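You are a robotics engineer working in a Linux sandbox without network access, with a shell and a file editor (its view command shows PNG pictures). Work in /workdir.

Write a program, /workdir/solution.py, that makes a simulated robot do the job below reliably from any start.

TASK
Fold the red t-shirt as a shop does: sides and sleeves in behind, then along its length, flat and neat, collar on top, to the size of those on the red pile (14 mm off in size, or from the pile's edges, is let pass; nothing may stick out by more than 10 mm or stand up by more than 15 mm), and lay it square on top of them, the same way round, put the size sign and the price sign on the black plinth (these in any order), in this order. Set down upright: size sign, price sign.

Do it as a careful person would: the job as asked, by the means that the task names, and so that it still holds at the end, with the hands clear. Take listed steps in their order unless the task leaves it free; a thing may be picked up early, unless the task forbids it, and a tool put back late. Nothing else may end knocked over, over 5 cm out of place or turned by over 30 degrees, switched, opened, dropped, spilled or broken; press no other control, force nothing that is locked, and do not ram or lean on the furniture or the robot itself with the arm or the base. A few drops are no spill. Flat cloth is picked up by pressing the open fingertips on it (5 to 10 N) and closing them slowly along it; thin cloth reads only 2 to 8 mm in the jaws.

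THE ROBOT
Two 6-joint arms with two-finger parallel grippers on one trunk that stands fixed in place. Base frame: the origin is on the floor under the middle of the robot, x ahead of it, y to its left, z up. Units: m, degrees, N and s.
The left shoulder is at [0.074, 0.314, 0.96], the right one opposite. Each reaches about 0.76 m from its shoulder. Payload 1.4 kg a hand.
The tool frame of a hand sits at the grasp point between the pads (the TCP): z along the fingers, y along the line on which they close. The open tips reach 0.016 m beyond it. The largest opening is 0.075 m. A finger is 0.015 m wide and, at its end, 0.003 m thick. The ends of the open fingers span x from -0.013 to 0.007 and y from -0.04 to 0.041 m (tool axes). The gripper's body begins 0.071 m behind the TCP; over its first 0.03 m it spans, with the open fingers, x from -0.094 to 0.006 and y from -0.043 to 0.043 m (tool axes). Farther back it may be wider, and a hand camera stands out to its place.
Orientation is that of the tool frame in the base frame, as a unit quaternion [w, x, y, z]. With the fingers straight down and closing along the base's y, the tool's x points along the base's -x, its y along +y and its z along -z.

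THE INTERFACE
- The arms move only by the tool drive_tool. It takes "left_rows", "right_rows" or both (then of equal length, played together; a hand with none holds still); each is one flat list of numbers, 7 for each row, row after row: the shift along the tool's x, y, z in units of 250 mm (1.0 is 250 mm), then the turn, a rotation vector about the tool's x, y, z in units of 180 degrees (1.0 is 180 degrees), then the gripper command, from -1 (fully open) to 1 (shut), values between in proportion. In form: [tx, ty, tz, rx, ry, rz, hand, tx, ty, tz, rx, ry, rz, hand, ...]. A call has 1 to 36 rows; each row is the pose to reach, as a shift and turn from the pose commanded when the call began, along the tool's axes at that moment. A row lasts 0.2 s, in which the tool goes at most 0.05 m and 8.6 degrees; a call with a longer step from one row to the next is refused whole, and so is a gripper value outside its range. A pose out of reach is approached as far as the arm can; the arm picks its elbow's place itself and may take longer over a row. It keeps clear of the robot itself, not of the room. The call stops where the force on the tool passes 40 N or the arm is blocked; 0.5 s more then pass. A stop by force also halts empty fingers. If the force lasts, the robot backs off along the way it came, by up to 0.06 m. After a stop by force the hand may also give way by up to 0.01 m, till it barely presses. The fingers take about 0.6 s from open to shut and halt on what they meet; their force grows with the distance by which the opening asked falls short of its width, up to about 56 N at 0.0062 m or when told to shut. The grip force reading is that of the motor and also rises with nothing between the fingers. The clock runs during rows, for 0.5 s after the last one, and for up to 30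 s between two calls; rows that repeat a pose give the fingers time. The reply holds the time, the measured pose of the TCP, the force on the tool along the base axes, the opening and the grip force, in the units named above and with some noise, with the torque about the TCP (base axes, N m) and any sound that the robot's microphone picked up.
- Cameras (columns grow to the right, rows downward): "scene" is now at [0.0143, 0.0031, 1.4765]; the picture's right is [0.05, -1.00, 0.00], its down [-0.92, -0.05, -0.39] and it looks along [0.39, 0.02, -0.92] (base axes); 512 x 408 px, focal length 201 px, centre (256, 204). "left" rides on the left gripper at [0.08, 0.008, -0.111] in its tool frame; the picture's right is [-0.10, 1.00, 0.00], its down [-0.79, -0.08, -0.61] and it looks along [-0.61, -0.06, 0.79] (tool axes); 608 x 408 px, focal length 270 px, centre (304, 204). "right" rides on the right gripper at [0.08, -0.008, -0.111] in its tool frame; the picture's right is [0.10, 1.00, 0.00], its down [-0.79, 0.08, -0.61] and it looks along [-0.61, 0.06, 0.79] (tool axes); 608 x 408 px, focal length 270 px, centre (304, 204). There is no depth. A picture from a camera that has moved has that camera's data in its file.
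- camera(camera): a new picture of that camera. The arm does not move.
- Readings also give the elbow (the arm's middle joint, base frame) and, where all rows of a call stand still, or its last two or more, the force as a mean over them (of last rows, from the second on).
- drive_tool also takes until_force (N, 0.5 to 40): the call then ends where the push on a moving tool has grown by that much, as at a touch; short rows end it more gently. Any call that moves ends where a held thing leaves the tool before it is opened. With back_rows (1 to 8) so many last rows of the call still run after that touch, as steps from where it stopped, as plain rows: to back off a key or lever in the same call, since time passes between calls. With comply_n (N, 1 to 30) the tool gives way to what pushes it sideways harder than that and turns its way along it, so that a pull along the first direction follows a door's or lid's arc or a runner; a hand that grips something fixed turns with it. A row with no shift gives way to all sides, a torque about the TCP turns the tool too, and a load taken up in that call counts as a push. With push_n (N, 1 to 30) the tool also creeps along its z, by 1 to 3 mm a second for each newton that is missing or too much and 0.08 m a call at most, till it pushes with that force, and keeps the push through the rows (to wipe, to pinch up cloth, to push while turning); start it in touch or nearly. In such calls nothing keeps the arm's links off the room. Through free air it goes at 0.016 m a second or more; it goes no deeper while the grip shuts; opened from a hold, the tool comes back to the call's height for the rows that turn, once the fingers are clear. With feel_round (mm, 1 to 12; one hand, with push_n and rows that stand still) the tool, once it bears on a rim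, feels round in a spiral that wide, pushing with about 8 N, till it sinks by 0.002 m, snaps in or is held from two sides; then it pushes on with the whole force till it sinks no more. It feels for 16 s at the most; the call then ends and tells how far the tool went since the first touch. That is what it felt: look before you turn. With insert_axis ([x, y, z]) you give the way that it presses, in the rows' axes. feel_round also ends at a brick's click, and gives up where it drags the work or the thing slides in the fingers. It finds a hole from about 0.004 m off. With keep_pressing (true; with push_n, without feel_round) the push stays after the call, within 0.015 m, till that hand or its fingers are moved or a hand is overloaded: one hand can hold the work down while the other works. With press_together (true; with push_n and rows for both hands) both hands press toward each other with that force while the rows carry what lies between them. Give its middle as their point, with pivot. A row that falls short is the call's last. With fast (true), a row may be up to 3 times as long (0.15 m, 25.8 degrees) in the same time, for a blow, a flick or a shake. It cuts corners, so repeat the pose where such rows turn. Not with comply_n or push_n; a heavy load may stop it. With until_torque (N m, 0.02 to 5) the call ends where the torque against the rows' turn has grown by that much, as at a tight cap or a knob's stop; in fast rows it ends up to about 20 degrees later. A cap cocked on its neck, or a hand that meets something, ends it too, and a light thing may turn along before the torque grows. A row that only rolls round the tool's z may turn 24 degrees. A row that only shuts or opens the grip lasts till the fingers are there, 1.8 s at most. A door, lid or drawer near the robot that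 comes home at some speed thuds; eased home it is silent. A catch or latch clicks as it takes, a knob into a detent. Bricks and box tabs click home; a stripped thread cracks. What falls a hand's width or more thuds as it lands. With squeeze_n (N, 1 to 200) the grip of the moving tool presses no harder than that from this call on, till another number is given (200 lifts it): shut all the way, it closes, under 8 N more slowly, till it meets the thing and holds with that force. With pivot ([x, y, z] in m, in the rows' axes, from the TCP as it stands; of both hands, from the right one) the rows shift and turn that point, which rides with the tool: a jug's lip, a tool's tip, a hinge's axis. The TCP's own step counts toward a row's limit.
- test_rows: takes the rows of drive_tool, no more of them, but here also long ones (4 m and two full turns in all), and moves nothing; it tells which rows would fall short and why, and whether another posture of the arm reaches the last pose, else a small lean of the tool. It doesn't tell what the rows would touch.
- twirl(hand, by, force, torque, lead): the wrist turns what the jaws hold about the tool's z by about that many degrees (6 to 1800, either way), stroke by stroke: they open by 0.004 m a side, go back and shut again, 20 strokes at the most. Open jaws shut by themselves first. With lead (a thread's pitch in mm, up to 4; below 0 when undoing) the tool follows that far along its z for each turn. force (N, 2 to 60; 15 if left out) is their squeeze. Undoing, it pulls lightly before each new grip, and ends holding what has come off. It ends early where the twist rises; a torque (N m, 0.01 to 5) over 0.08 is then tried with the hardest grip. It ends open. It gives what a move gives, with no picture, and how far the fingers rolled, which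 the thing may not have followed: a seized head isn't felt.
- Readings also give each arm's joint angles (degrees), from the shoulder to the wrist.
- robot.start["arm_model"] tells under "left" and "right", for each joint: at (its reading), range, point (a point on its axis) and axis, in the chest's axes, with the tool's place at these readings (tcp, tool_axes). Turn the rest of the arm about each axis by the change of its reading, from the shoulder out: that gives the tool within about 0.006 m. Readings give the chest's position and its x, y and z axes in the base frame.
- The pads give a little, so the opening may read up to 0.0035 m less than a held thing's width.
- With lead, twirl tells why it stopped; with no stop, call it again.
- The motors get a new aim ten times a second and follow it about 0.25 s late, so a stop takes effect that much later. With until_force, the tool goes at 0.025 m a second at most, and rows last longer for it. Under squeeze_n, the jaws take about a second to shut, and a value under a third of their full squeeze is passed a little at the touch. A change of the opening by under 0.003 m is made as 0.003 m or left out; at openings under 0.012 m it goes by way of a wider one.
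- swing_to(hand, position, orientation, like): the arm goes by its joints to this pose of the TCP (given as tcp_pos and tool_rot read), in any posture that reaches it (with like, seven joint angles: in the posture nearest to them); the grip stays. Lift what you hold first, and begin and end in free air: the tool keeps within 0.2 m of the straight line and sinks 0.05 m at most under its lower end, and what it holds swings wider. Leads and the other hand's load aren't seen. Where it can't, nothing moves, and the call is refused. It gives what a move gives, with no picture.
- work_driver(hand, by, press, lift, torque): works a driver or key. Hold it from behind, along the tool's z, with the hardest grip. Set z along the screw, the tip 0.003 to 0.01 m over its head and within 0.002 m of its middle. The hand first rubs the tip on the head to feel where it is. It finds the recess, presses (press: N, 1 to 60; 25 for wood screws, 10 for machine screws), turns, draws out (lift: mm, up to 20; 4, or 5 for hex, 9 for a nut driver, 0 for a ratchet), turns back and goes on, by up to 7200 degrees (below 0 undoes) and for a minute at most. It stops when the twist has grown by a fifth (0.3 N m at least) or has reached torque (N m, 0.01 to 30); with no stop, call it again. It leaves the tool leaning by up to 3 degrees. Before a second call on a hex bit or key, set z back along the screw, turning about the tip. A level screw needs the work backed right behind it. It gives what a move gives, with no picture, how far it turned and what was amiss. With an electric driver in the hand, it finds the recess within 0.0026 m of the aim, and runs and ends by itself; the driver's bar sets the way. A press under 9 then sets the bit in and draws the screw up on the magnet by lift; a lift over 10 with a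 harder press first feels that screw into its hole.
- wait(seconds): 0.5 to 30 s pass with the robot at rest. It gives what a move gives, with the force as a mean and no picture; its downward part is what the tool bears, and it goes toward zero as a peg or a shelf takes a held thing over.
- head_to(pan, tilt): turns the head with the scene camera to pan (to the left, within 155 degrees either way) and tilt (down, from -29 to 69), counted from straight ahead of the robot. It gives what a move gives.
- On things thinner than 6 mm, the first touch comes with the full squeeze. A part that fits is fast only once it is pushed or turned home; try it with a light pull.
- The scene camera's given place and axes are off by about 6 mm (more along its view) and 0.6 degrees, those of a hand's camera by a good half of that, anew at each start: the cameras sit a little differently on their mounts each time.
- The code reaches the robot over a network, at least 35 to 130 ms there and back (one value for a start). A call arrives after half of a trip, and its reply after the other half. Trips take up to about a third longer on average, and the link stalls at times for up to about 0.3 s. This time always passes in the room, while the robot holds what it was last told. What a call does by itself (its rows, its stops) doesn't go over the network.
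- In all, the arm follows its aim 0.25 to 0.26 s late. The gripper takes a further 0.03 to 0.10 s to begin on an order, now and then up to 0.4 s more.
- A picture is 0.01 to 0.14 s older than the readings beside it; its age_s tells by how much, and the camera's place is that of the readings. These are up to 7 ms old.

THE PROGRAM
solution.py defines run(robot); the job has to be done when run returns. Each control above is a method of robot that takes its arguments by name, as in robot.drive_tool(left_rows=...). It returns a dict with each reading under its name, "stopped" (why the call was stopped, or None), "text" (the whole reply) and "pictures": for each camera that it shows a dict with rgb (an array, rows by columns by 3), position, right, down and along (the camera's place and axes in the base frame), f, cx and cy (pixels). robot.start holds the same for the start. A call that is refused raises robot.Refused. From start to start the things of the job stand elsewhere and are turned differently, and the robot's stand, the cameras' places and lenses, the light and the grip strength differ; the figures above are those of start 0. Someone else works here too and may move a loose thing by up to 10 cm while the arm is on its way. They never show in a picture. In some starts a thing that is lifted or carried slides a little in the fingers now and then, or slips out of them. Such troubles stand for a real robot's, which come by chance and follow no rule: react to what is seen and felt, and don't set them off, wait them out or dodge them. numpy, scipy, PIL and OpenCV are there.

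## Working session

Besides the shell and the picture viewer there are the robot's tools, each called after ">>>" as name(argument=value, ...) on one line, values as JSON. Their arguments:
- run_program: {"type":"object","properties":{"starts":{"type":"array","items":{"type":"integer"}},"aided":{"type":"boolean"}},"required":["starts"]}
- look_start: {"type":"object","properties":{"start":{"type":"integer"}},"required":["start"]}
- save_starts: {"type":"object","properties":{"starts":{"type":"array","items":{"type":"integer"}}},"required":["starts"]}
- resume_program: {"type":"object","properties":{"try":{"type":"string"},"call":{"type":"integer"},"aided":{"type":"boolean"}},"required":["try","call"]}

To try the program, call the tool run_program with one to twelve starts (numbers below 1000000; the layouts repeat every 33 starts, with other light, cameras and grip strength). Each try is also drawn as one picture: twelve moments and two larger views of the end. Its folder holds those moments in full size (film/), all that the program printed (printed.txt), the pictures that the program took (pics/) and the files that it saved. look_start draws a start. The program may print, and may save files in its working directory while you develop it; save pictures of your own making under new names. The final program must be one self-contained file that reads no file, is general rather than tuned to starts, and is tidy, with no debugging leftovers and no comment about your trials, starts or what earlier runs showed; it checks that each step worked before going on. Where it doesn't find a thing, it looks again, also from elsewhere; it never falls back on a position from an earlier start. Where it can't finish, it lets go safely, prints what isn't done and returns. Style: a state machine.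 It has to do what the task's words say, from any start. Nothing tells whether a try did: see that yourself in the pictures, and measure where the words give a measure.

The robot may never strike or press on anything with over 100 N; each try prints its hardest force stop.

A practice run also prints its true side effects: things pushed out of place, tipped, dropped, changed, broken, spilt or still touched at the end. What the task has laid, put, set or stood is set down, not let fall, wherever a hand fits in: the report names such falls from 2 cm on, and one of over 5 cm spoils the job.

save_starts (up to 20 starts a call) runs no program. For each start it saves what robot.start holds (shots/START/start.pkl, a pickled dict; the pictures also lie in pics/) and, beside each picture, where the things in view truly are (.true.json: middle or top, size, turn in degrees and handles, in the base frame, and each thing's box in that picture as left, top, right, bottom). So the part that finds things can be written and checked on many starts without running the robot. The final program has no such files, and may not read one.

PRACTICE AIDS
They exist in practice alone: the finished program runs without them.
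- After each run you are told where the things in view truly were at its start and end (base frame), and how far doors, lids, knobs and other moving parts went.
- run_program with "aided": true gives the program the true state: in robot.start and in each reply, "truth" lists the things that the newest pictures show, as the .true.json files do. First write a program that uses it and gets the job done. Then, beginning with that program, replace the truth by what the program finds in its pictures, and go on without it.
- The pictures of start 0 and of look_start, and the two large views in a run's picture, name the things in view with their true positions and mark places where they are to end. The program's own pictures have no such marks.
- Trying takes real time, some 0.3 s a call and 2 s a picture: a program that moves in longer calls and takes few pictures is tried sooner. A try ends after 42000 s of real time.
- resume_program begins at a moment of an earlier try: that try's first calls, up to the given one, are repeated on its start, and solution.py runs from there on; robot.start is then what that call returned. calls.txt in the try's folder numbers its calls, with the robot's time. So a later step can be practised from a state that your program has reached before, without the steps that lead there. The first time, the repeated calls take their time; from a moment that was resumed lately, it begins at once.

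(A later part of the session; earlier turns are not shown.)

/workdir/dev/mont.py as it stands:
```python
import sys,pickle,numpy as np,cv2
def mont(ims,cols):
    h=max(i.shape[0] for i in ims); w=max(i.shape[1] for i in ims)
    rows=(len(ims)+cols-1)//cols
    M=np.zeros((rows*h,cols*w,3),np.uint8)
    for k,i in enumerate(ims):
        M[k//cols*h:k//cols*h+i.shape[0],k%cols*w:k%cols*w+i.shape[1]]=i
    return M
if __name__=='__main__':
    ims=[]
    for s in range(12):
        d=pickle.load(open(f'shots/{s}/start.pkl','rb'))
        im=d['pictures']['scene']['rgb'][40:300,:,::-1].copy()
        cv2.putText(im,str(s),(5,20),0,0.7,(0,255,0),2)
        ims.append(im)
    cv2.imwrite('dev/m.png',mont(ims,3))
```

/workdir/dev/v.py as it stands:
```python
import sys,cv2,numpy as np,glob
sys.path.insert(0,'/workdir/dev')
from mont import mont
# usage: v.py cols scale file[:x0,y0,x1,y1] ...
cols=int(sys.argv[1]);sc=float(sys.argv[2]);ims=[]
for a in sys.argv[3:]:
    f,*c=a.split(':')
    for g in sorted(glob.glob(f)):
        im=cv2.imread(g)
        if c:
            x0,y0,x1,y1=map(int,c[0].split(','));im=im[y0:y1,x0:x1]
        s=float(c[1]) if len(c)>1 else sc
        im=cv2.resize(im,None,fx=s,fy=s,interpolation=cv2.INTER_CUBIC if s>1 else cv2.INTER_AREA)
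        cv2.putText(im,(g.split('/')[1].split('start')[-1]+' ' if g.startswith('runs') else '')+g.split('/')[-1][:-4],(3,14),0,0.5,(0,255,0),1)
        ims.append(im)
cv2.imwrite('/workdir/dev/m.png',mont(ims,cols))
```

View /workdir/dev/m.png

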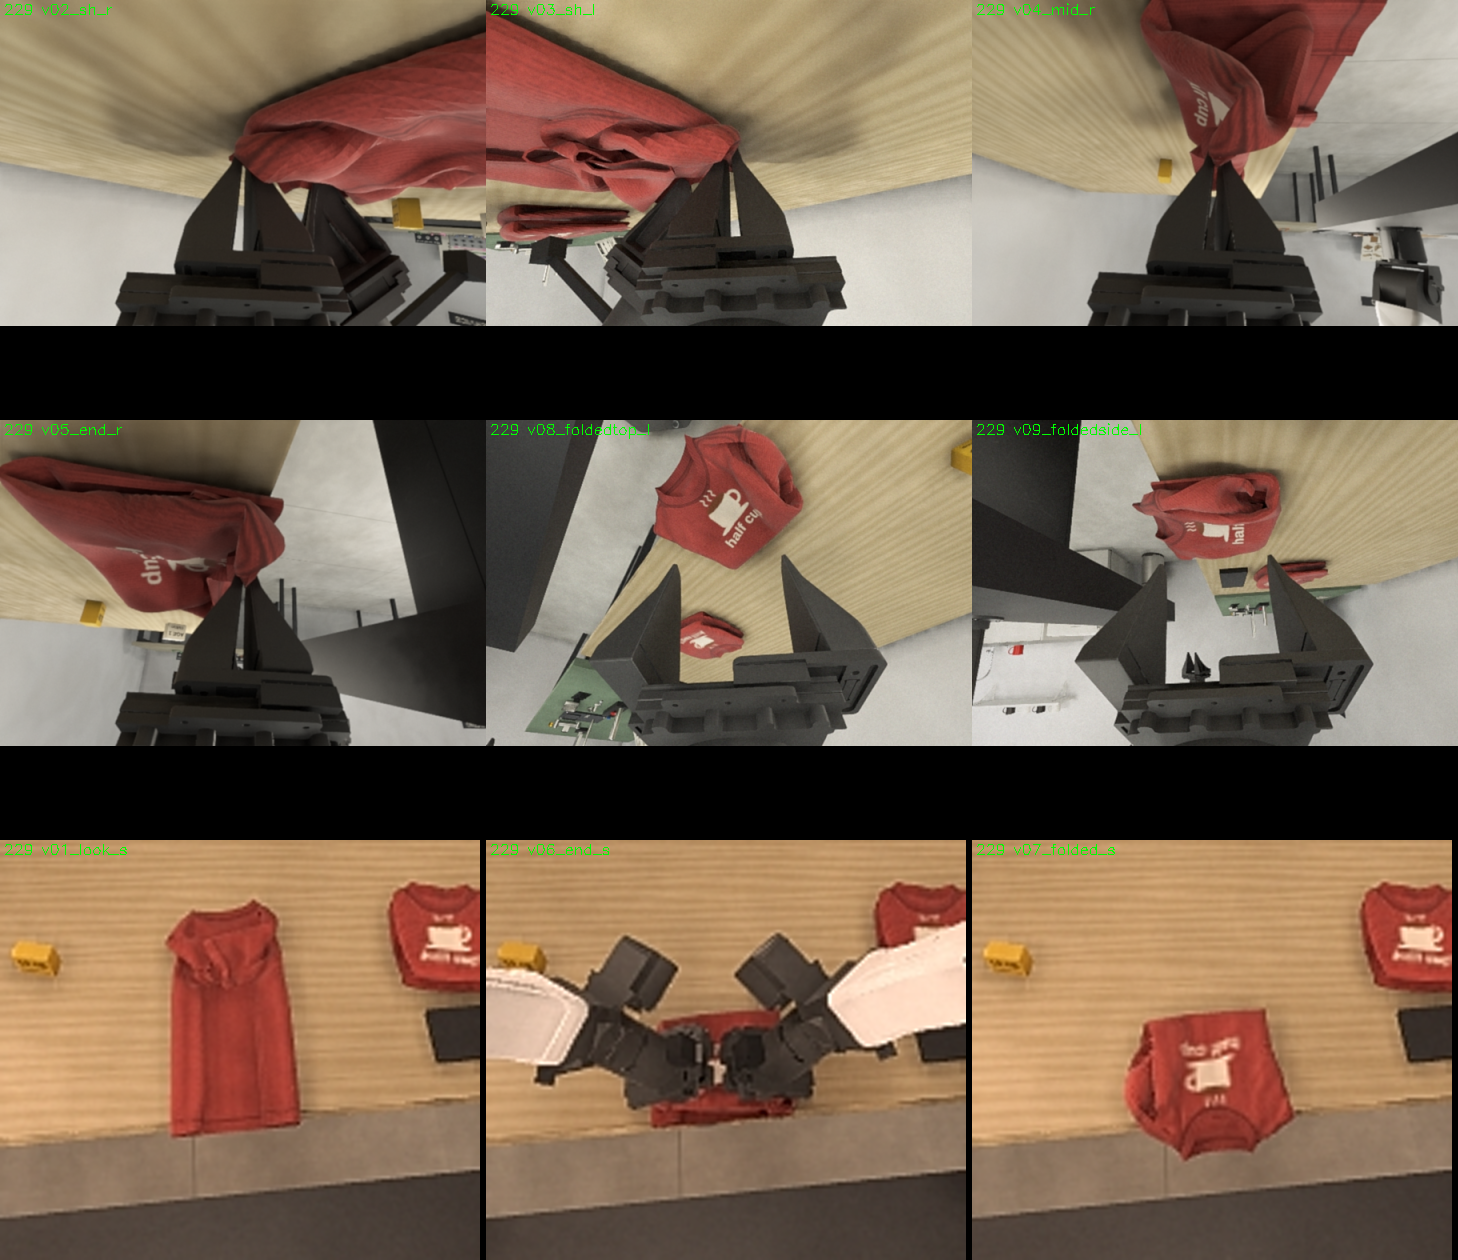

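```bash
cd /workdir; cat dev/e9.py | cut -c1-260; echo ------; cat dev/e11.py | cut -c1-260; echo -----; cat dev/e8.py | cut -c1-260; for r in 014 015 016 017 018 019 020; do echo == $r; grep -E "^[A-Z]{3,}|truth" runs/${r}_start229/log.txt | cut -c1-220 | tail -4; ls runs/${r}_start229/*.png | xargs -n1 basename | tr '\n' ' '; done
```

```text
def overview(arms,F,name,u=0.17,hand='left',z=0.16):
    s=SIGN[hand]; tip=F.at(u-0.02,0.03*s,z); rot=attitude(F.yaw-25*s,least_tilt(hand,tip,F.yaw-25*s,0.025)+2)
    arms.travel(hand,tip,rot,FULL_OPEN); snap(arms,hand,name)

def find_package(arms,strip):
    v=arms.look('scene'); l=strip.local(v.lift(v.cloth_edges(),0.008))
    m=(np.abs(l[:,1])<0.06)&(np.abs(l[:,0]-0.16)<0.06); sl,off,sc=fit_line(l[m,1],l[m,0])
    L=side_line(l,1,(0.2,0.3)); Rr=side_line(l,-1,(0.2,0.3)); mid=(L[1]+L[0]*0.22-Rr[1]-Rr[0]*0.22)/2
    log('package fold %.1f slope %.3f mid %.1f'%(off*1000,sl,mid*1000))
    return strip.moved(off,mid,-np.degrees(sl))

def att(yaw,flip,lean): return turn('z',yaw)@turn('y',-lean)@attitude(-90 if flip else 90)
def transfer(arms,pk,pile,lean=0,opening=0.03,lean2=45,hang=0.19,press=0.005,out=0.004,u0=0.22,z0=0.16,zrel=0.055,urel=0.012):
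    log('TR',{k:v for k,v in locals().items() if isinstance(v,(float,int,str,tuple))})
    h='right'; ahead=pk.axes[:,0]
    rot=att(pk.yaw,0,lean); y=-rot[:,1]
    low=pk.at(-out,0); mid=low+y*opening/2
    arms.travel(h,mid+0.05*UP-0.01*ahead,rot,opening)
    arms.move(h,mid+0.008*UP-0.01*ahead*(lean>0),rot,speed=0.08); arms.move(h,mid-press*UP-0.01*ahead*(lean>0),rot,speed=0.03)
    reach=opening*np.cos(np.radians(lean))
    poses=[(low+ahead*reach*min(1.2*s,1)+y*opening/2*(1-s)-press*UP,opening*(1-s)) for s in (0.12,0.24,0.36,0.48,0.6,0.72,0.85,1,1)]
    arms.play({h:[(*arms.calibration.to_read(h,t-rot@TIP,rot),w) for t,w in poses]})
    snap(arms,h,'grip')
    tip=arms.target(h)[0]; g=pk.local(tip)[0]
    path=[(pk.at(g+0.05*(1-np.cos(a)),0,hang*np.sin(a)),att(pk.yaw,0,lean*(1-np.sin(a)))) for a in np.linspace(0,np.pi/2,7)[1:]]
    path=[(t,lean_to_reach(h,t,r,r[:,0],60)) for t,r in path]
    near=pile.moved(-LENGTH/2,0)
    a=path[-1][0]; b=near.at(u0,0,0.04+hang)
    a2=vec(0.38,-0.12,TABLE+0.04+hang); a3=vec(0.42,-0.25,a2[2]); r=att(pk.yaw,0,0)
    for s in (0.25,0.5,0.75,1):
        t=a+(a2-a)*s; path.append((t,lean_to_reach(h,t,r,r[:,0],60)))
    for s in np.linspace(0,1,9)[1:]:
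        t=a2+(a3-a2)*s; r=attitude(pk.yaw+90+(pile.yaw-90-pk.yaw-90)*s)
        path.append((t,lean_to_reach(h,t,r)))
    for s in (0.2,0.4,0.6,0.8,1):
        t=a3+(b-a3)*s; path.append((t,lean_to_reach(h,t,r,r[:,0],60)))
    arms.follow({h:path},speed=0.15)
    tip=vec(0.50,-0.06,TABLE+0.09); arms.travel('left',tip,attitude(-65,45))
    snap(arms,'left','over'); snap(arms,'scene','over')
    path=[]
    for u,z in ((u0,z0),(0.15,0.13),(0.09,0.09),(0.045,0.068),(urel,zrel)):
        t=near.at(u,0,z); r=att(pile.yaw,1,lean2); path.append((t,lean_to_reach(h,t,r,r[:,0])))
    arms.follow({h:path[:2]},speed=0.1); snap(arms,'left','lay')
    arms.follow({h:path[2:]},speed=0.1); snap(arms,'left','laid'); snap(arms,h,'laid'); snap(arms,'scene','laid')
    arms.grip([h],0.03,2)
    arms.shift({h:-0.035*pile.axes[:,0]+0.012*UP},speed=0.05); arms.rise([h],0.14)
    snap(arms,'left','free')
    overview(arms,pile,'onpile',0.05,h,0.17); arms.park(h); snap(arms,'scene','final')

TR=[dict(),dict(opening=0.02),dict(opening=0.05),dict(lean=45,opening=0.05,press=-0.001)]
def run(robot):
    k=counter()
    arms=resumed(robot,'013_start229')
    try:
        pile=Frame((0.5321,-0.3053),-6.4)
        pk=find_package(arms,Frame((0.3426,0.0433),-4.0).moved(-0.1525,0))
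        transfer(arms,pk,pile,**TR[k%len(TR)])
    except Exception as e:
        import traceback; log(traceback.format_exc())
------
HALF_PACKAGE=np.array([(-89,78),(0,80),(72,78),(86,45),(80,20)])/1000
PACKAGE=np.vstack([HALF_PACKAGE,HALF_PACKAGE[::-1]*(1,-1)])
def between(a,b,s): return Frame(a.origin+(b.origin-a.origin)*s,a.yaw+(b.yaw-a.yaw)*s)
def drag(arms,hand,frames,heading,height,above,speed=0.08,opening=FULL_OPEN):
    """heading: of the hand relative to the frames"""
    path=[between(a,b,s) for a,b in zip(frames,frames[1:]) for s in np.linspace(0,1,int(max(np.linalg.norm(a.origin-b.origin)/0.02,abs(a.yaw-b.yaw)/7))+2)[1:]]
    tilt=max(least_tilt(hand,f.at(0,0,height),f.yaw+heading,0.02) for f in frames[:1]+path); log('drag tilt',tilt)
    f=frames[0]; rot=attitude(f.yaw+heading,tilt)
    arms.travel(hand,f.at(0,0,above+0.05),lean_to_reach(hand,f.at(0,0,above+0.05),rot,slack=0.02),opening)
    arms.move(hand,f.at(0,0,above+0.005),rot,speed=0.08); arms.move(hand,f.at(0,0,height),rot,speed=0.04)
    arms.follow({hand:[(f.at(0,0,height),attitude(f.yaw+heading,tilt)) for f in path]},speed=speed)
    arms.rise([hand],above+0.06)

def collar_lay(arms,pk,pile,vg=0.058,tilt=33,opening=0.03,spread=0.006,zrel=0.02,back=0.006,sweep=0.02,stroke=0.05,lead=0.007,depth=0.007):
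    log('LAY',{k:v for k,v in locals().items() if isinstance(v,(float,int,str,tuple))})
    v=arms.look('scene'); l=pk.local(block_edges(v,pk,PACKAGE,0.022))
    fold=np.median(l[(l[:,0]<-0.06)&(np.abs(l[:,1])<0.055),0])
    end={h:np.median(l[(l[:,0]>0.04)&(np.abs(l[:,1]+SIGN[h]*vg)<0.01),0]) for h in HANDS}; log('fold',fold,'end',end)
    yaw=wrap(pk.yaw+180); inward=-pk.axes[:,0]
    grips={h:(pk.at(end[h],-vg*SIGN[h]),inward,lean_to_reach(h,pk.at(end[h],-vg*SIGN[h],0.05),attitude(yaw-90*SIGN[h],tilt),slack=0.02)) for h in HANDS}
    ok=pinch(arms,grips,opening,depth)
    snap(arms,'right','grip')
    if not ok: raise Failed('collar pinch')
    g={h:pk.local(arms.tip(h)[0]) for h in HANDS}; log(' g',g); u0=np.mean([g[h][0] for h in HANDS]); half=(g['right'][1]-g['left'][1])/2+spread
    mid=(g['right'][1]+g['left'][1])/2; skew=g['left'][0]-u0; free=u0-fold
    start=pk.moved(u0,mid); start=Frame(start.origin,yaw)
    def poses(F,u,z):
        out={}
        for h in HANDS:
            t=F.at(u,half*SIGN[h],z); out[h]=(t,lean_to_reach(h,t,attitude(F.yaw-90*SIGN[h],tilt),slack=0.016))
        return out
    def go(pp,speed): arms.follow({h:[p[h] for p in pp] for h in HANDS},speed=speed)
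    hang=PILE_TOP+free+0.035
    go([poses(start,0.07*(1-np.cos(a)),hang*np.sin(a)) for a in np.linspace(0,np.pi/2,7)[1:]],0.1)
    near=pile.moved(-LENGTH/2+0.002,-mid); a=start.moved(0.07,0); b=near.moved(0.012-lead,0)
    go([poses(between(a,b,s),0,hang) for s in (0.25,0.5,0.75,1)],0.08)
    snap(arms,'scene','hang')
    u1=0.012-lead; u2=free-back
    go([poses(near,u1+(u2-u1)*su,PILE_TOP+zrel+(free+0.005-zrel)*sz) for su,sz in ((0,1),(0.15,0.9),(0.4,0.68),(0.65,0.43),(0.85,0.2),(1,0))],0.08)
    log(' laid',{h:near.local(arms.tip(h)[0]) for h in HANDS})
    snap(arms,'right','laid'); snap(arms,'scene','laid')
    arms.shift({h:near.axes[:,0]*0.013 for h in HANDS},opening=0.03,speed=0.02)
    snap(arms,'right','open')
    smooth_out(arms,HANDS,near.axes[:,0],PILE_TOP+sweep,stroke)
    for h in HANDS: arms.park(h)

def inspect(arms,pile):
    v=snap(arms,'scene','final')
    for h in HANDS:
        yaw=pile.yaw-60*SIGN[h]; d=turn('z',yaw)[:,0]
        arms.travel(h,pile.at(0,0,0.15)-d*0.12,attitude(yaw,25),FULL_OPEN); snap(arms,h,'side'); arms.park(h)

def run(robot):
    k=counter()
    arms=resumed(robot,'013_start229')
    try:
        v=arms.look('scene')
        home=find_block(v,FOLDED,PILE_TOP,Frame((0.53,-0.3),0)); pk=find_block(v,PACKAGE,0.022,Frame((0.43,0.04),0)); log('pile',fr(home),'pk',fr(pk))
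        goal=Frame((0.41,0.15),pk.yaw+203)
        drag(arms,'left',[pk,goal],-128-pk.yaw,0.008,0.03,0.15); arms.park('left')
        W=Frame((0.47,-0.07),0)
        drag(arms,'right',[home,Frame((home.origin[0],-0.14),0),W],0,PILE_TOP-0.008,PILE_TOP); arms.park('right')
        v=arms.look('scene')
        pile=find_block(v,FOLDED,PILE_TOP,W); pk=find_block(v,PACKAGE,0.022,Frame(goal.origin,180)); log('pile',fr(pile),'pk',fr(pk))
        if pile.origin[1]<-0.12: raise Failed('pile did not come')
        collar_lay(arms,pk,pile,opening=0.04)
        inspect(arms,pile)
    except Exception as e:
        import traceback; log(traceback.format_exc())
-----

def find_strip(arms,guess,keep=None):
    v=arms.look('scene'); pts=v.lift(v.cloth_edges(),FOLD_EDGE)
    f,n=fit_outline(pts,guess,strip_outline(WIDTH),keep); log('strip',fr(f),n,len(pts)); return f,v

def overview(arms,F,name,u=0.17,hand='left',z=0.16):
    s=SIGN[hand]; tip=F.at(u-0.02,0.03*s,z); rot=attitude(F.yaw-25*s,least_tilt(hand,tip,F.yaw-25*s)+2)
    arms.travel(hand,tip,rot,FULL_OPEN); snap(arms,hand,name)

def fold_length(arms,strip,arc=0.6,pull=0.22,zpull=0.02,vg=0.055,tilt=35,zend=0.03,sweep=0.02,speed=0.12,spread=0.0,short=0.03):
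    log('LEN',{k:v for k,v in locals().items() if isinstance(v,(float,int,str,tuple))})
    ahead=strip.axes[:,0]
    rots={h:attitude(strip.yaw-90*SIGN[h],tilt) for h in HANDS}
    if not pinch(arms,{h:(strip.at(0,vg*SIGN[h]),ahead,rots[h]) for h in HANDS}): raise Failed('hem pinch')
    snap(arms,'right','hem')
    g={h:strip.local(arms.tip(h)[0]) for h in HANDS}; log(' g',g); u0=np.mean([g[h][0] for h in HANDS])
    back=max(strip.at(u0,0)[0]-pull,0)
    arms.follow({h:[(strip.at(u0-min(back,0.02),g[h][1],0.012),rots[h]),(strip.at(u0-back,g[h][1],zpull),rots[h])] for h in HANDS},speed=0.08)
    strip=strip.moved(-back,0)
    snap(arms,'scene','pulled')
    uf=0.178; R=uf-u0; goal=uf+R-short; paths={h:[] for h in HANDS}
    for sh in np.linspace(0,1,17)[1:]:
        over,up=(1-np.cos(np.pi*sh))/2,np.sin(np.pi*sh)
        for h in HANDS:
            tip=strip.at(u0+(goal-u0)*over,g[h][1]+SIGN[h]*spread*min(1,3*sh),arc*R*up+zpull*(1-sh)+zend*sh)
            paths[h].append((tip,lean_to_reach(h,tip,rots[h],slack=0.016)))
    arms.follow(paths,speed=speed); snap(arms,'left','end')
    for _ in range(3):
        v=arms.look('scene'); l=strip.local(v.lift(v.cloth_edges(),0.008))
        m=(np.abs(l[:,1])<0.06)&(np.abs(l[:,0]-0.16)<0.06)
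        sl,off,sc=fit_line(l[m,1],l[m,0]); log('   fold at %.1f slope %.3f scatter %.1f'%(off*1000,sl,sc*1000))
        step=np.clip(1.7*(0.172-off),0,0.04)
        if step<0.003: break
        arms.shift({h:ahead*step for h in HANDS},speed=0.05)
    smooth_out(arms,HANDS,ahead,sweep,0.05)
    for h in HANDS: arms.park(h)
    profile(arms,strip,'folded')
    return strip

def find_package(arms,strip):
    v=arms.look('scene'); l=strip.local(v.lift(v.cloth_edges(),0.008))
    m=(np.abs(l[:,1])<0.06)&(np.abs(l[:,0]-0.16)<0.06); sl,off,sc=fit_line(l[m,1],l[m,0])
    L=side_line(l,1,(0.2,0.3)); Rr=side_line(l,-1,(0.2,0.3)); mid=(L[1]+L[0]*0.22-Rr[1]-Rr[0]*0.22)/2
    log('package fold %.1f slope %.3f mid %.1f'%(off*1000,sl,mid*1000))
    return strip.moved(off,mid,-np.degrees(sl))

def transfer(arms,pk,pile,lean=0,opening=0.05,lean2=0,hang=0.19,zrel=0.055,speed=0.1,out=0.004):
    log('TR',{k:v for k,v in locals().items() if isinstance(v,(float,int,str,tuple))})
    h='right'; ahead=pk.axes[:,0]
    def att(yaw,flip,lean): return turn('z',yaw)@turn('y',-lean)@attitude(-90 if flip else 90)
    rot=att(pk.yaw,0,lean); y=-rot[:,1]  # toward the inner/upper finger
    low=pk.at(-out,0); mid=low+y*opening/2
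    arms.travel(h,mid+0.05*UP-0.01*ahead,rot,opening)
    arms.move(h,mid+0.008*UP-0.01*ahead*(lean>0),rot,speed=0.08); arms.move(h,mid-0.006*UP-0.01*ahead*(lean>0),rot,speed=0.03)
    snap(arms,h,'set')
    reach=opening*np.cos(np.radians(lean))
    poses=[(low+ahead*reach*min(1.2*s,1)+y*opening/2*(1-s)-0.006*UP,opening*(1-s)) for s in (0.12,0.24,0.36,0.48,0.6,0.72,0.85,1,1)]
    arms.play({h:[(*arms.calibration.to_read(h,t-rot@TIP,rot),w) for t,w in poses]})
    snap(arms,h,'grip'); snap(arms,'left','grip')
    tip=arms.target(h)[0]; g=pk.local(tip)[0]
    path=[(pk.at(g+0.05*(1-np.cos(a)),0,hang*np.sin(a)),att(pk.yaw,0,lean*(1-np.sin(a)))) for a in np.linspace(0,np.pi/2,7)[1:]]
    arms.follow({h:[(t,lean_to_reach(h,t,r,r[:,0],60)) for t,r in path]},speed=speed)
    snap(arms,'left','hang'); snap(arms,'scene','hang')
    near=pile.moved(-LENGTH/2,0)
    a=arms.target(h)[0]; b=near.at(0.11,0,0.04+hang); path=[]
    a2=vec(0.38,-0.12,TABLE+0.04+hang); a3=vec(0.42,-0.25,a2[2]); r=att(pk.yaw,0,0)
    for s in (0.25,0.5,0.75,1):
        t=a+(a2-a)*s; path.append((t,lean_to_reach(h,t,r,r[:,0],60)))
    for s in np.linspace(0,1,9)[1:]:
        t=a2+(a3-a2)*s; r=attitude(pk.yaw+90+(pile.yaw-90-pk.yaw-90)*s)
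        path.append((t,lean_to_reach(h,t,r)))
    for s in (0.33,0.66,1):
        t=a3+(b-a3)*s; path.append((t,lean_to_reach(h,t,r,r[:,0])))
    arms.follow({h:path},speed=0.12)
    tip=vec(0.42,0.0,TABLE+0.12); arms.travel('left',tip,attitude(-70,40))
    snap(arms,'left','over'); snap(arms,'scene','over')
    path=[]
    for s in np.linspace(0,1,9)[1:]:
        t=near.at(0.11+(0.02-0.11)*s**1.3,0,0.04+hang+(zrel-0.04-hang)*np.sin(s*np.pi/2))
        r=att(pile.yaw,1,lean2*s); path.append((t,lean_to_reach(h,t,r,r[:,0])))
    arms.follow({h:path[:4]},speed=0.08); snap(arms,'left','lay')
    arms.follow({h:path[4:]},speed=0.08); snap(arms,'left','laid'); snap(arms,'scene','laid')
    arms.grip([h],0.04,2); snap(arms,'left','open')
    arms.shift({h:-0.03*pile.axes[:,0]+0.02*UP},speed=0.05); arms.rise([h],0.14)
    snap(arms,'left','free')
    overview(arms,pile,'onpile',0.0,h,0.19); arms.park(h); arms.park('left'); snap(arms,'scene','final')

VAR=[dict(),dict(arc=0.4),dict(arc=0.85),dict(vg=0.065),dict(vg=0.045,tilt=38),dict(tilt=28,vg=0.06),
     dict(spread=0.005),dict(sweep=0.014),dict(zend=0.02,sweep=0.016),dict(speed=0.22),dict(vg=0.07,tilt=25),dict(arc=0.6,short=0.02)]
TR=[dict(),dict(lean=30,lean2=30),dict(lean=45,lean2=45,opening=0.06),dict(opening=0.04),dict(lean=30,lean2=0,opening=0.06),dict(opening=0.065,lean2=30)]
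def run(robot):
    k=number()//33
    arms,shirt=calibrate(robot)
    try:
        pile=truth_frames(arms,shirt)
        if k<3: overview(arms,pile,'pile',0.0,'right',0.19); arms.park('right')
        for hand,w,sw in (('left',WIDTH/2+0.1346,0.013),('right',WIDTH,0.016)):
            shirt=fold_side(arms,shirt,hand,w,sweep=sw); arms.park(hand); profile(arms,shirt,hand+'done')
        strip,v=find_strip(arms,shirt)
        strip=fold_length(arms,strip,**VAR[k%12])
        pk=find_package(arms,strip)
        overview(arms,strip,'folded',0.26)
        tip=vec(0.40,0.21,TABLE+0.12); arms.travel('left',tip,attitude(-90,35)); snap(arms,'left','side')
        transfer(arms,pk,pile,**TR[k%6])
    except Exception as e:
        import traceback; log(traceback.format_exc())
== 014
   truth [0.433, 0.036, 0.753] top 0.774 [[0.516, 0.0, 0.748], [0.508, 0.064, 0.747], [0.469, 0.028, 0.748], [0.465, 0.056, 0.75]] [0.526, 0.029, 0.742]
   truth [0.659, -0.318, 0.884] top 0.984 [[0.652, -0.251, 0.807], [0.581, -0.339, 0.809], [0.662, -0.298, 0.825], [0.645, -0.321, 0.826]] [0.662, -0.3, 0.805]
   truth [0.53, -0.305, 0.8] top 0.839 [[0.598, -0.213, 0.754], [0.539, -0.338, 0.791], [0.596, -0.303, 0.785], [0.591, -0.324, 0.781]] [0.607, -0.301, 0.782]
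   truth [0.531, -0.305, 0.799] top 0.837 [[0.598, -0.214, 0.752], [0.539, -0.338, 0.79], [0.596, -0.303, 0.785], [0.591, -0.324, 0.781]] [0.607, -0.301, 0.782]
film.png v01_look_s.png v02_grip_r.png v03_over_l.png v04_over_s.png v05_lay_l.png v06_laid_l.png v07_laid_r.png v08_laid_s.png v09_free_l.png v10_onpile_r.png v11_final_s.png == 015
   truth [0.433, 0.036, 0.753] top 0.774 [[0.516, 0.0, 0.748], [0.508, 0.064, 0.747], [0.469, 0.028, 0.748], [0.465, 0.056, 0.75]] [0.526, 0.029, 0.742]
   truth [0.655, -0.319, 0.879] top 0.98 [[0.598, -0.299, 0.791], [0.605, -0.355, 0.797], [0.662, -0.313, 0.817], [0.644, -0.339, 0.828]] [0.67, -0.327, 0.801]
   truth [0.54, -0.307, 0.799] top 0.835 [[0.623, -0.301, 0.767], [0.615, -0.362, 0.781], [0.607, -0.313, 0.797], [0.595, -0.328, 0.79]] [0.608, -0.32, 0.799]
   truth [0.542, -0.307, 0.799] top 0.831 [[0.623, -0.301, 0.767], [0.615, -0.363, 0.779], [0.608, -0.313, 0.796], [0.596, -0.329, 0.789]] [0.61, -0.32, 0.797]
film.png v01_look_s.png v02_grip_r.png v03_over_l.png v04_over_s.png v05_lay_l.png v06_laid_l.png v07_laid_r.png v08_laid_s.png v09_free_l.png v10_onpile_r.png v11_final_s.png == 016
   truth [0.424, 0.064, 0.753] top 0.777 [[0.359, 0.127, 0.75], [0.345, 0.064, 0.747], [0.394, 0.084, 0.746], [0.389, 0.056, 0.75]] [0.34, 0.105, 0.742]
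FLIP {'vg': 0.058, 'tilt': 33, 'opening': 0.03, 'hang': 0.19, 'top': 0.0, 'spread': 0.006}
   truth [0.438, 0.059, 0.795] top 0.87 [[0.407, 0.116, 0.746], [0.382, 0.051, 0.746], [0.432, 0.069, 0.754], [0.42, 0.046, 0.761]] [0.385, 0.095, 0.742]
   truth [0.402, -0.015, 0.753] top 0.774 [[0.451, 0.085, 0.752], [0.423, -0.078, 0.741], [0.471, -0.021, 0.742], [0.463, -0.017, 0.741]] [0.506, -0.009, 0.742]
film.png v01_look_s.png v02_half_s.png v03_spun_l.png v04_spun_s.png v05_push_r.png v06_pushed_s.png v07_look_s.png v08_grip_r.png v09_hang_s.png v10_hang_r.png v11_laid_r.png v12_final_s.png v13_final_l.png v14_side_l.png == 017
   truth [0.411, 0.157, 0.753] top 0.778 [[0.33, 0.196, 0.75], [0.336, 0.134, 0.747], [0.377, 0.168, 0.745], [0.38, 0.139, 0.749]] [0.319, 0.173, 0.742]
   truth [0.393, -0.11, 0.88] top 0.968 [[0.367, -0.087, 0.954], [0.373, -0.143, 0.945], [0.38, -0.098, 0.899], [0.391, -0.134, 0.893]] [0.36, -0.104, 0.946]
   truth [0.461, -0.114, 0.795] top 0.832 [[0.498, -0.095, 0.813], [0.492, -0.15, 0.806], [0.477, -0.112, 0.799], [0.475, -0.122, 0.794]] [0.487, -0.112, 0.814]
   truth [0.463, -0.114, 0.794] top 0.83 [[0.526, -0.102, 0.83], [0.529, -0.153, 0.813], [0.475, -0.112, 0.802], [0.473, -0.122, 0.798]] [0.515, -0.111, 0.818]
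film.png v01_look_s.png v02_look_s.png v03_look_s.png v04_grip_r.png v05_hang_s.png v06_laid_r.png v07_laid_s.png v08_open_r.png v09_final_s.png v10_side_l.png v11_side_r.png == 018
   truth [0.433, 0.036, 0.753] top 0.774 [[0.516, 0.0, 0.748], [0.508, 0.064, 0.747], [0.469, 0.028, 0.748], [0.465, 0.056, 0.75]] [0.526, 0.029, 0.742]
SLIDE {'lift': 0.075, 'opening': 0.03, 'ug': 0.0, 'zrel': 0.018, 'over': 0.0, 'sweep': 0.02}
   truth [0.433, 0.036, 0.753] top 0.774 [[0.516, 0.0, 0.748], [0.508, 0.064, 0.747], [0.469, 0.028, 0.748], [0.465, 0.056, 0.75]] [0.526, 0.029, 0.742]
   truth [0.516, -0.286, 0.789] top 0.815 [[0.591, -0.346, 0.787], [0.598, -0.259, 0.787], [0.551, -0.294, 0.786], [0.551, -0.271, 0.79]] [0.606, -0.302, 0.782]
film.png v01_look_s.png v02_look_s.png v03_grip_r.png v04_lifted_r.png v05_lifted_l.png v06_half_r.png v07_half_l.png v08_laid_r.png v09_laid_l.png v10_free_r.png v11_free_l.png v12_final_s.png == 019
   truth [0.512, 0.031, 0.748] top 0.778 [[0.333, 0.014, 0.755], [0.336, 0.087, 0.75], [0.612, 0.018, 0.752], [0.607, 0.047, 0.766]] [0.669, 0.019, 0.742]
   truth [0.435, 0.081, 0.751] top 0.79 [[0.566, 0.009, 0.756], [0.514, -0.053, 0.755], [0.407, 0.155, 0.751], [0.383, 0.149, 0.766]] [0.402, 0.209, 0.742]
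film.png v01_look_s.png v02_look_s.png == 020
   truth [0.512, 0.031, 0.748] top 0.778 [[0.333, 0.014, 0.755], [0.336, 0.087, 0.75], [0.612, 0.018, 0.752], [0.607, 0.047, 0.766]] [0.669, 0.019, 0.742]
   truth [0.442, 0.02, 0.747] top 0.779 [[0.263, -0.012, 0.753], [0.262, 0.06, 0.748], [0.544, 0.014, 0.753], [0.537, 0.042, 0.766]] [0.602, 0.02, 0.742]
film.png v01_look_s.png v02_look_s.png v03_sh_r.png 
```

```bash
cd /workdir; python3 dev/v.py 3 0.8 runs/017_start229/v0[468]*.png runs/017_start229/v1*.png 'runs/017_start229/v09*.png:200,150,360,280:3' runs/016_start229/v1[0134]*.png 'runs/016_start229/v12*.png:180,150,340,280:3' runs/018_start229/v11*.png;  grep -E " g |#1[0-9] |#2[0-9] " runs/017_start229/log.txt | cut -c1-150 | head -40
```

```text
  #10 t=191.6 r n=3 tip=[ 531.9 -298.6   47.6] d=[1. 1. 3.] z=[ 0.14 -0.01 -0.99] F=[0.8, 0.2, 1.4] w=75.0 gf=0.0 wall=835   
  #11 t=192.6 r n=2 tip=[ 532.1 -298.    35.3] d=[1. 2. 3.] z=[ 0.14 -0.01 -0.99] F=[-0.5, 0.6, 3.0] w=75.0 gf=0.0 wall=837   
  #12 t=198.7 r n=28 tip=[476.9 -72.4  34.4] d=[ 7. -2.  3.] z=[ 0.16 -0.01 -0.99] F=[6.7, -0.1, 4.4] w=74.8 gf=0.2 wall=847   
  #13 t=199.9 r n=3 tip=[469.4 -71.   95.8] d=[-1. -1. -2.] z=[ 0.14 -0.01 -0.99] F=[7.5, 2.8, -0.6] w=75.0 gf=0.1 wall=849   
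  #14 t=204.6 r n=20 tip=[ 192.6 -577.5  233.1] d=[-0.  1.  1.] z=[ 0.04 -0.05 -1.  ] F=[1.7, -4.2, 0.8] w=75.0 gf=0.0 wall=852   
  #17 t=212.0 l n=30 tip=[353.5 225.8  50.9] d=[-0.  2.  1.] z=[-0.05 -0.54 -0.84] F=[-0.3, 0.7, 2.2] w=39.6 gf=0.1 wall=858   
  #18 t=218.4 r n=28 tip=[343.9 106.9  51.5] d=[-2. -1.  1.] z=[ 0.06  0.54 -0.84] F=[0.8, -0.4, 1.2] w=40.0 gf=0.1 wall=862   
  #19 t=219.7 l n=3 tip=[353.6 225.2   8.4] d=[-0.  1.  0.] z=[-0.05 -0.54 -0.84] F=[-0.5, 0.6, 2.4] w=39.6 gf=0.1 wall=875   
  #19 t=219.7 r n=3 tip=[345.6 108.9  10.7] d=[-0.  1.  3.] z=[ 0.06  0.54 -0.84] F=[-5.2, -4.9, 3.6] w=40.0 gf=0.0 wall=875   
  #20 t=220.9 l n=3 tip=[356.  219.    2.3] d=[ 3. -4.  9.] z=[-0.04 -0.57 -0.82] F=[-2.1, 4.5, 24.8] w=39.4 gf=0.0 wall=889   
  #20 t=220.9 r n=3 tip=[353.6 118.8   6.4] d=[ 7. 11. 13.] z=[ 0.09  0.58 -0.81] F=[-3.3, -3.2, 13.1] w=39.8 gf=0.1 wall=889   
  #21 t=222.8 l n=6 tip=[372.9 213.6   2.5] d=[ 0. -7.  9.] z=[-0.06 -0.58 -0.81] F=[-3.1, 4.9, 20.9] w=4.0 gf=16.2 wall=916   
  #21 t=222.8 r n=6 tip=[367.7 119.8   6.4] d=[ 2. 14. 13.] z=[ 0.06  0.59 -0.8 ] F=[-2.3, -1.2, 12.7] w=4.0 gf=53.6 wall=916   
 g {'left': array([ 0.0417, -0.0501]), 'right': array([0.0371, 0.0437])}
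  #23 t=226.4 l n=15 tip=[445.3 210.7 204.3] d=[-0. -1.  0.] z=[-0.06 -0.55 -0.83] F=[-6.4, 0.3, -2.4] w=3.2 gf=11.5 wall=964   
  #23 t=226.4 r n=15 tip=[433.8 106.3 203.3] d=[-1. -0. -1.] z=[ 0.08  0.56 -0.82] F=[-7.6, -5.8, -2.8] w=4.0 gf=53.9 wall=964   
  #24 t=231.1 l n=20 tip=[396.2 -55.7 205.5] d=[-1.  0.  1.] z=[-0.04 -0.55 -0.84] F=[-7.5, 6.3, -3.4] w=3.2 gf=11.3 wall=1021   
  #24 t=231.1 r n=20 tip=[ 390.8 -160.9  202.7] d=[ 0.  1. -1.] z=[ 0.04  0.54 -0.84] F=[-2.5, 0.2, -1.4] w=4.0 gf=54.3 wall=1021   
  #26 t=234.8 l n=15 tip=[514.1 -63.5  59.4] d=[-1. -0. -1.] z=[ 0.01 -0.58 -0.82] F=[-10.6, 6.7, 0.8] w=3.2 gf=11.1 wall=1077   
  #26 t=234.8 r n=15 tip=[ 506.9 -169.6   59.3] d=[-1. -1. -1.] z=[ 0.03  0.54 -0.84] F=[-4.0, -0.1, 0.1] w=4.0 gf=54.0 wall=1077   
  #29 t=236.4 l n=4 tip=[527.8 -64.3  60.3] d=[-0. -0.  0.] z=[ 0.03 -0.59 -0.8 ] F=[-7.3, 3.8, 0.0] w=29.6 gf=0.0 wall=1105   
  #29 t=236.4 r n=4 tip=[ 521.3 -169.1   59.3] d=[ 0.  1. -1.] z=[ 0.04  0.54 -0.84] F=[-5.2, -0.1, 0.5] w=30.4 gf=0.0 wall=1105   
```

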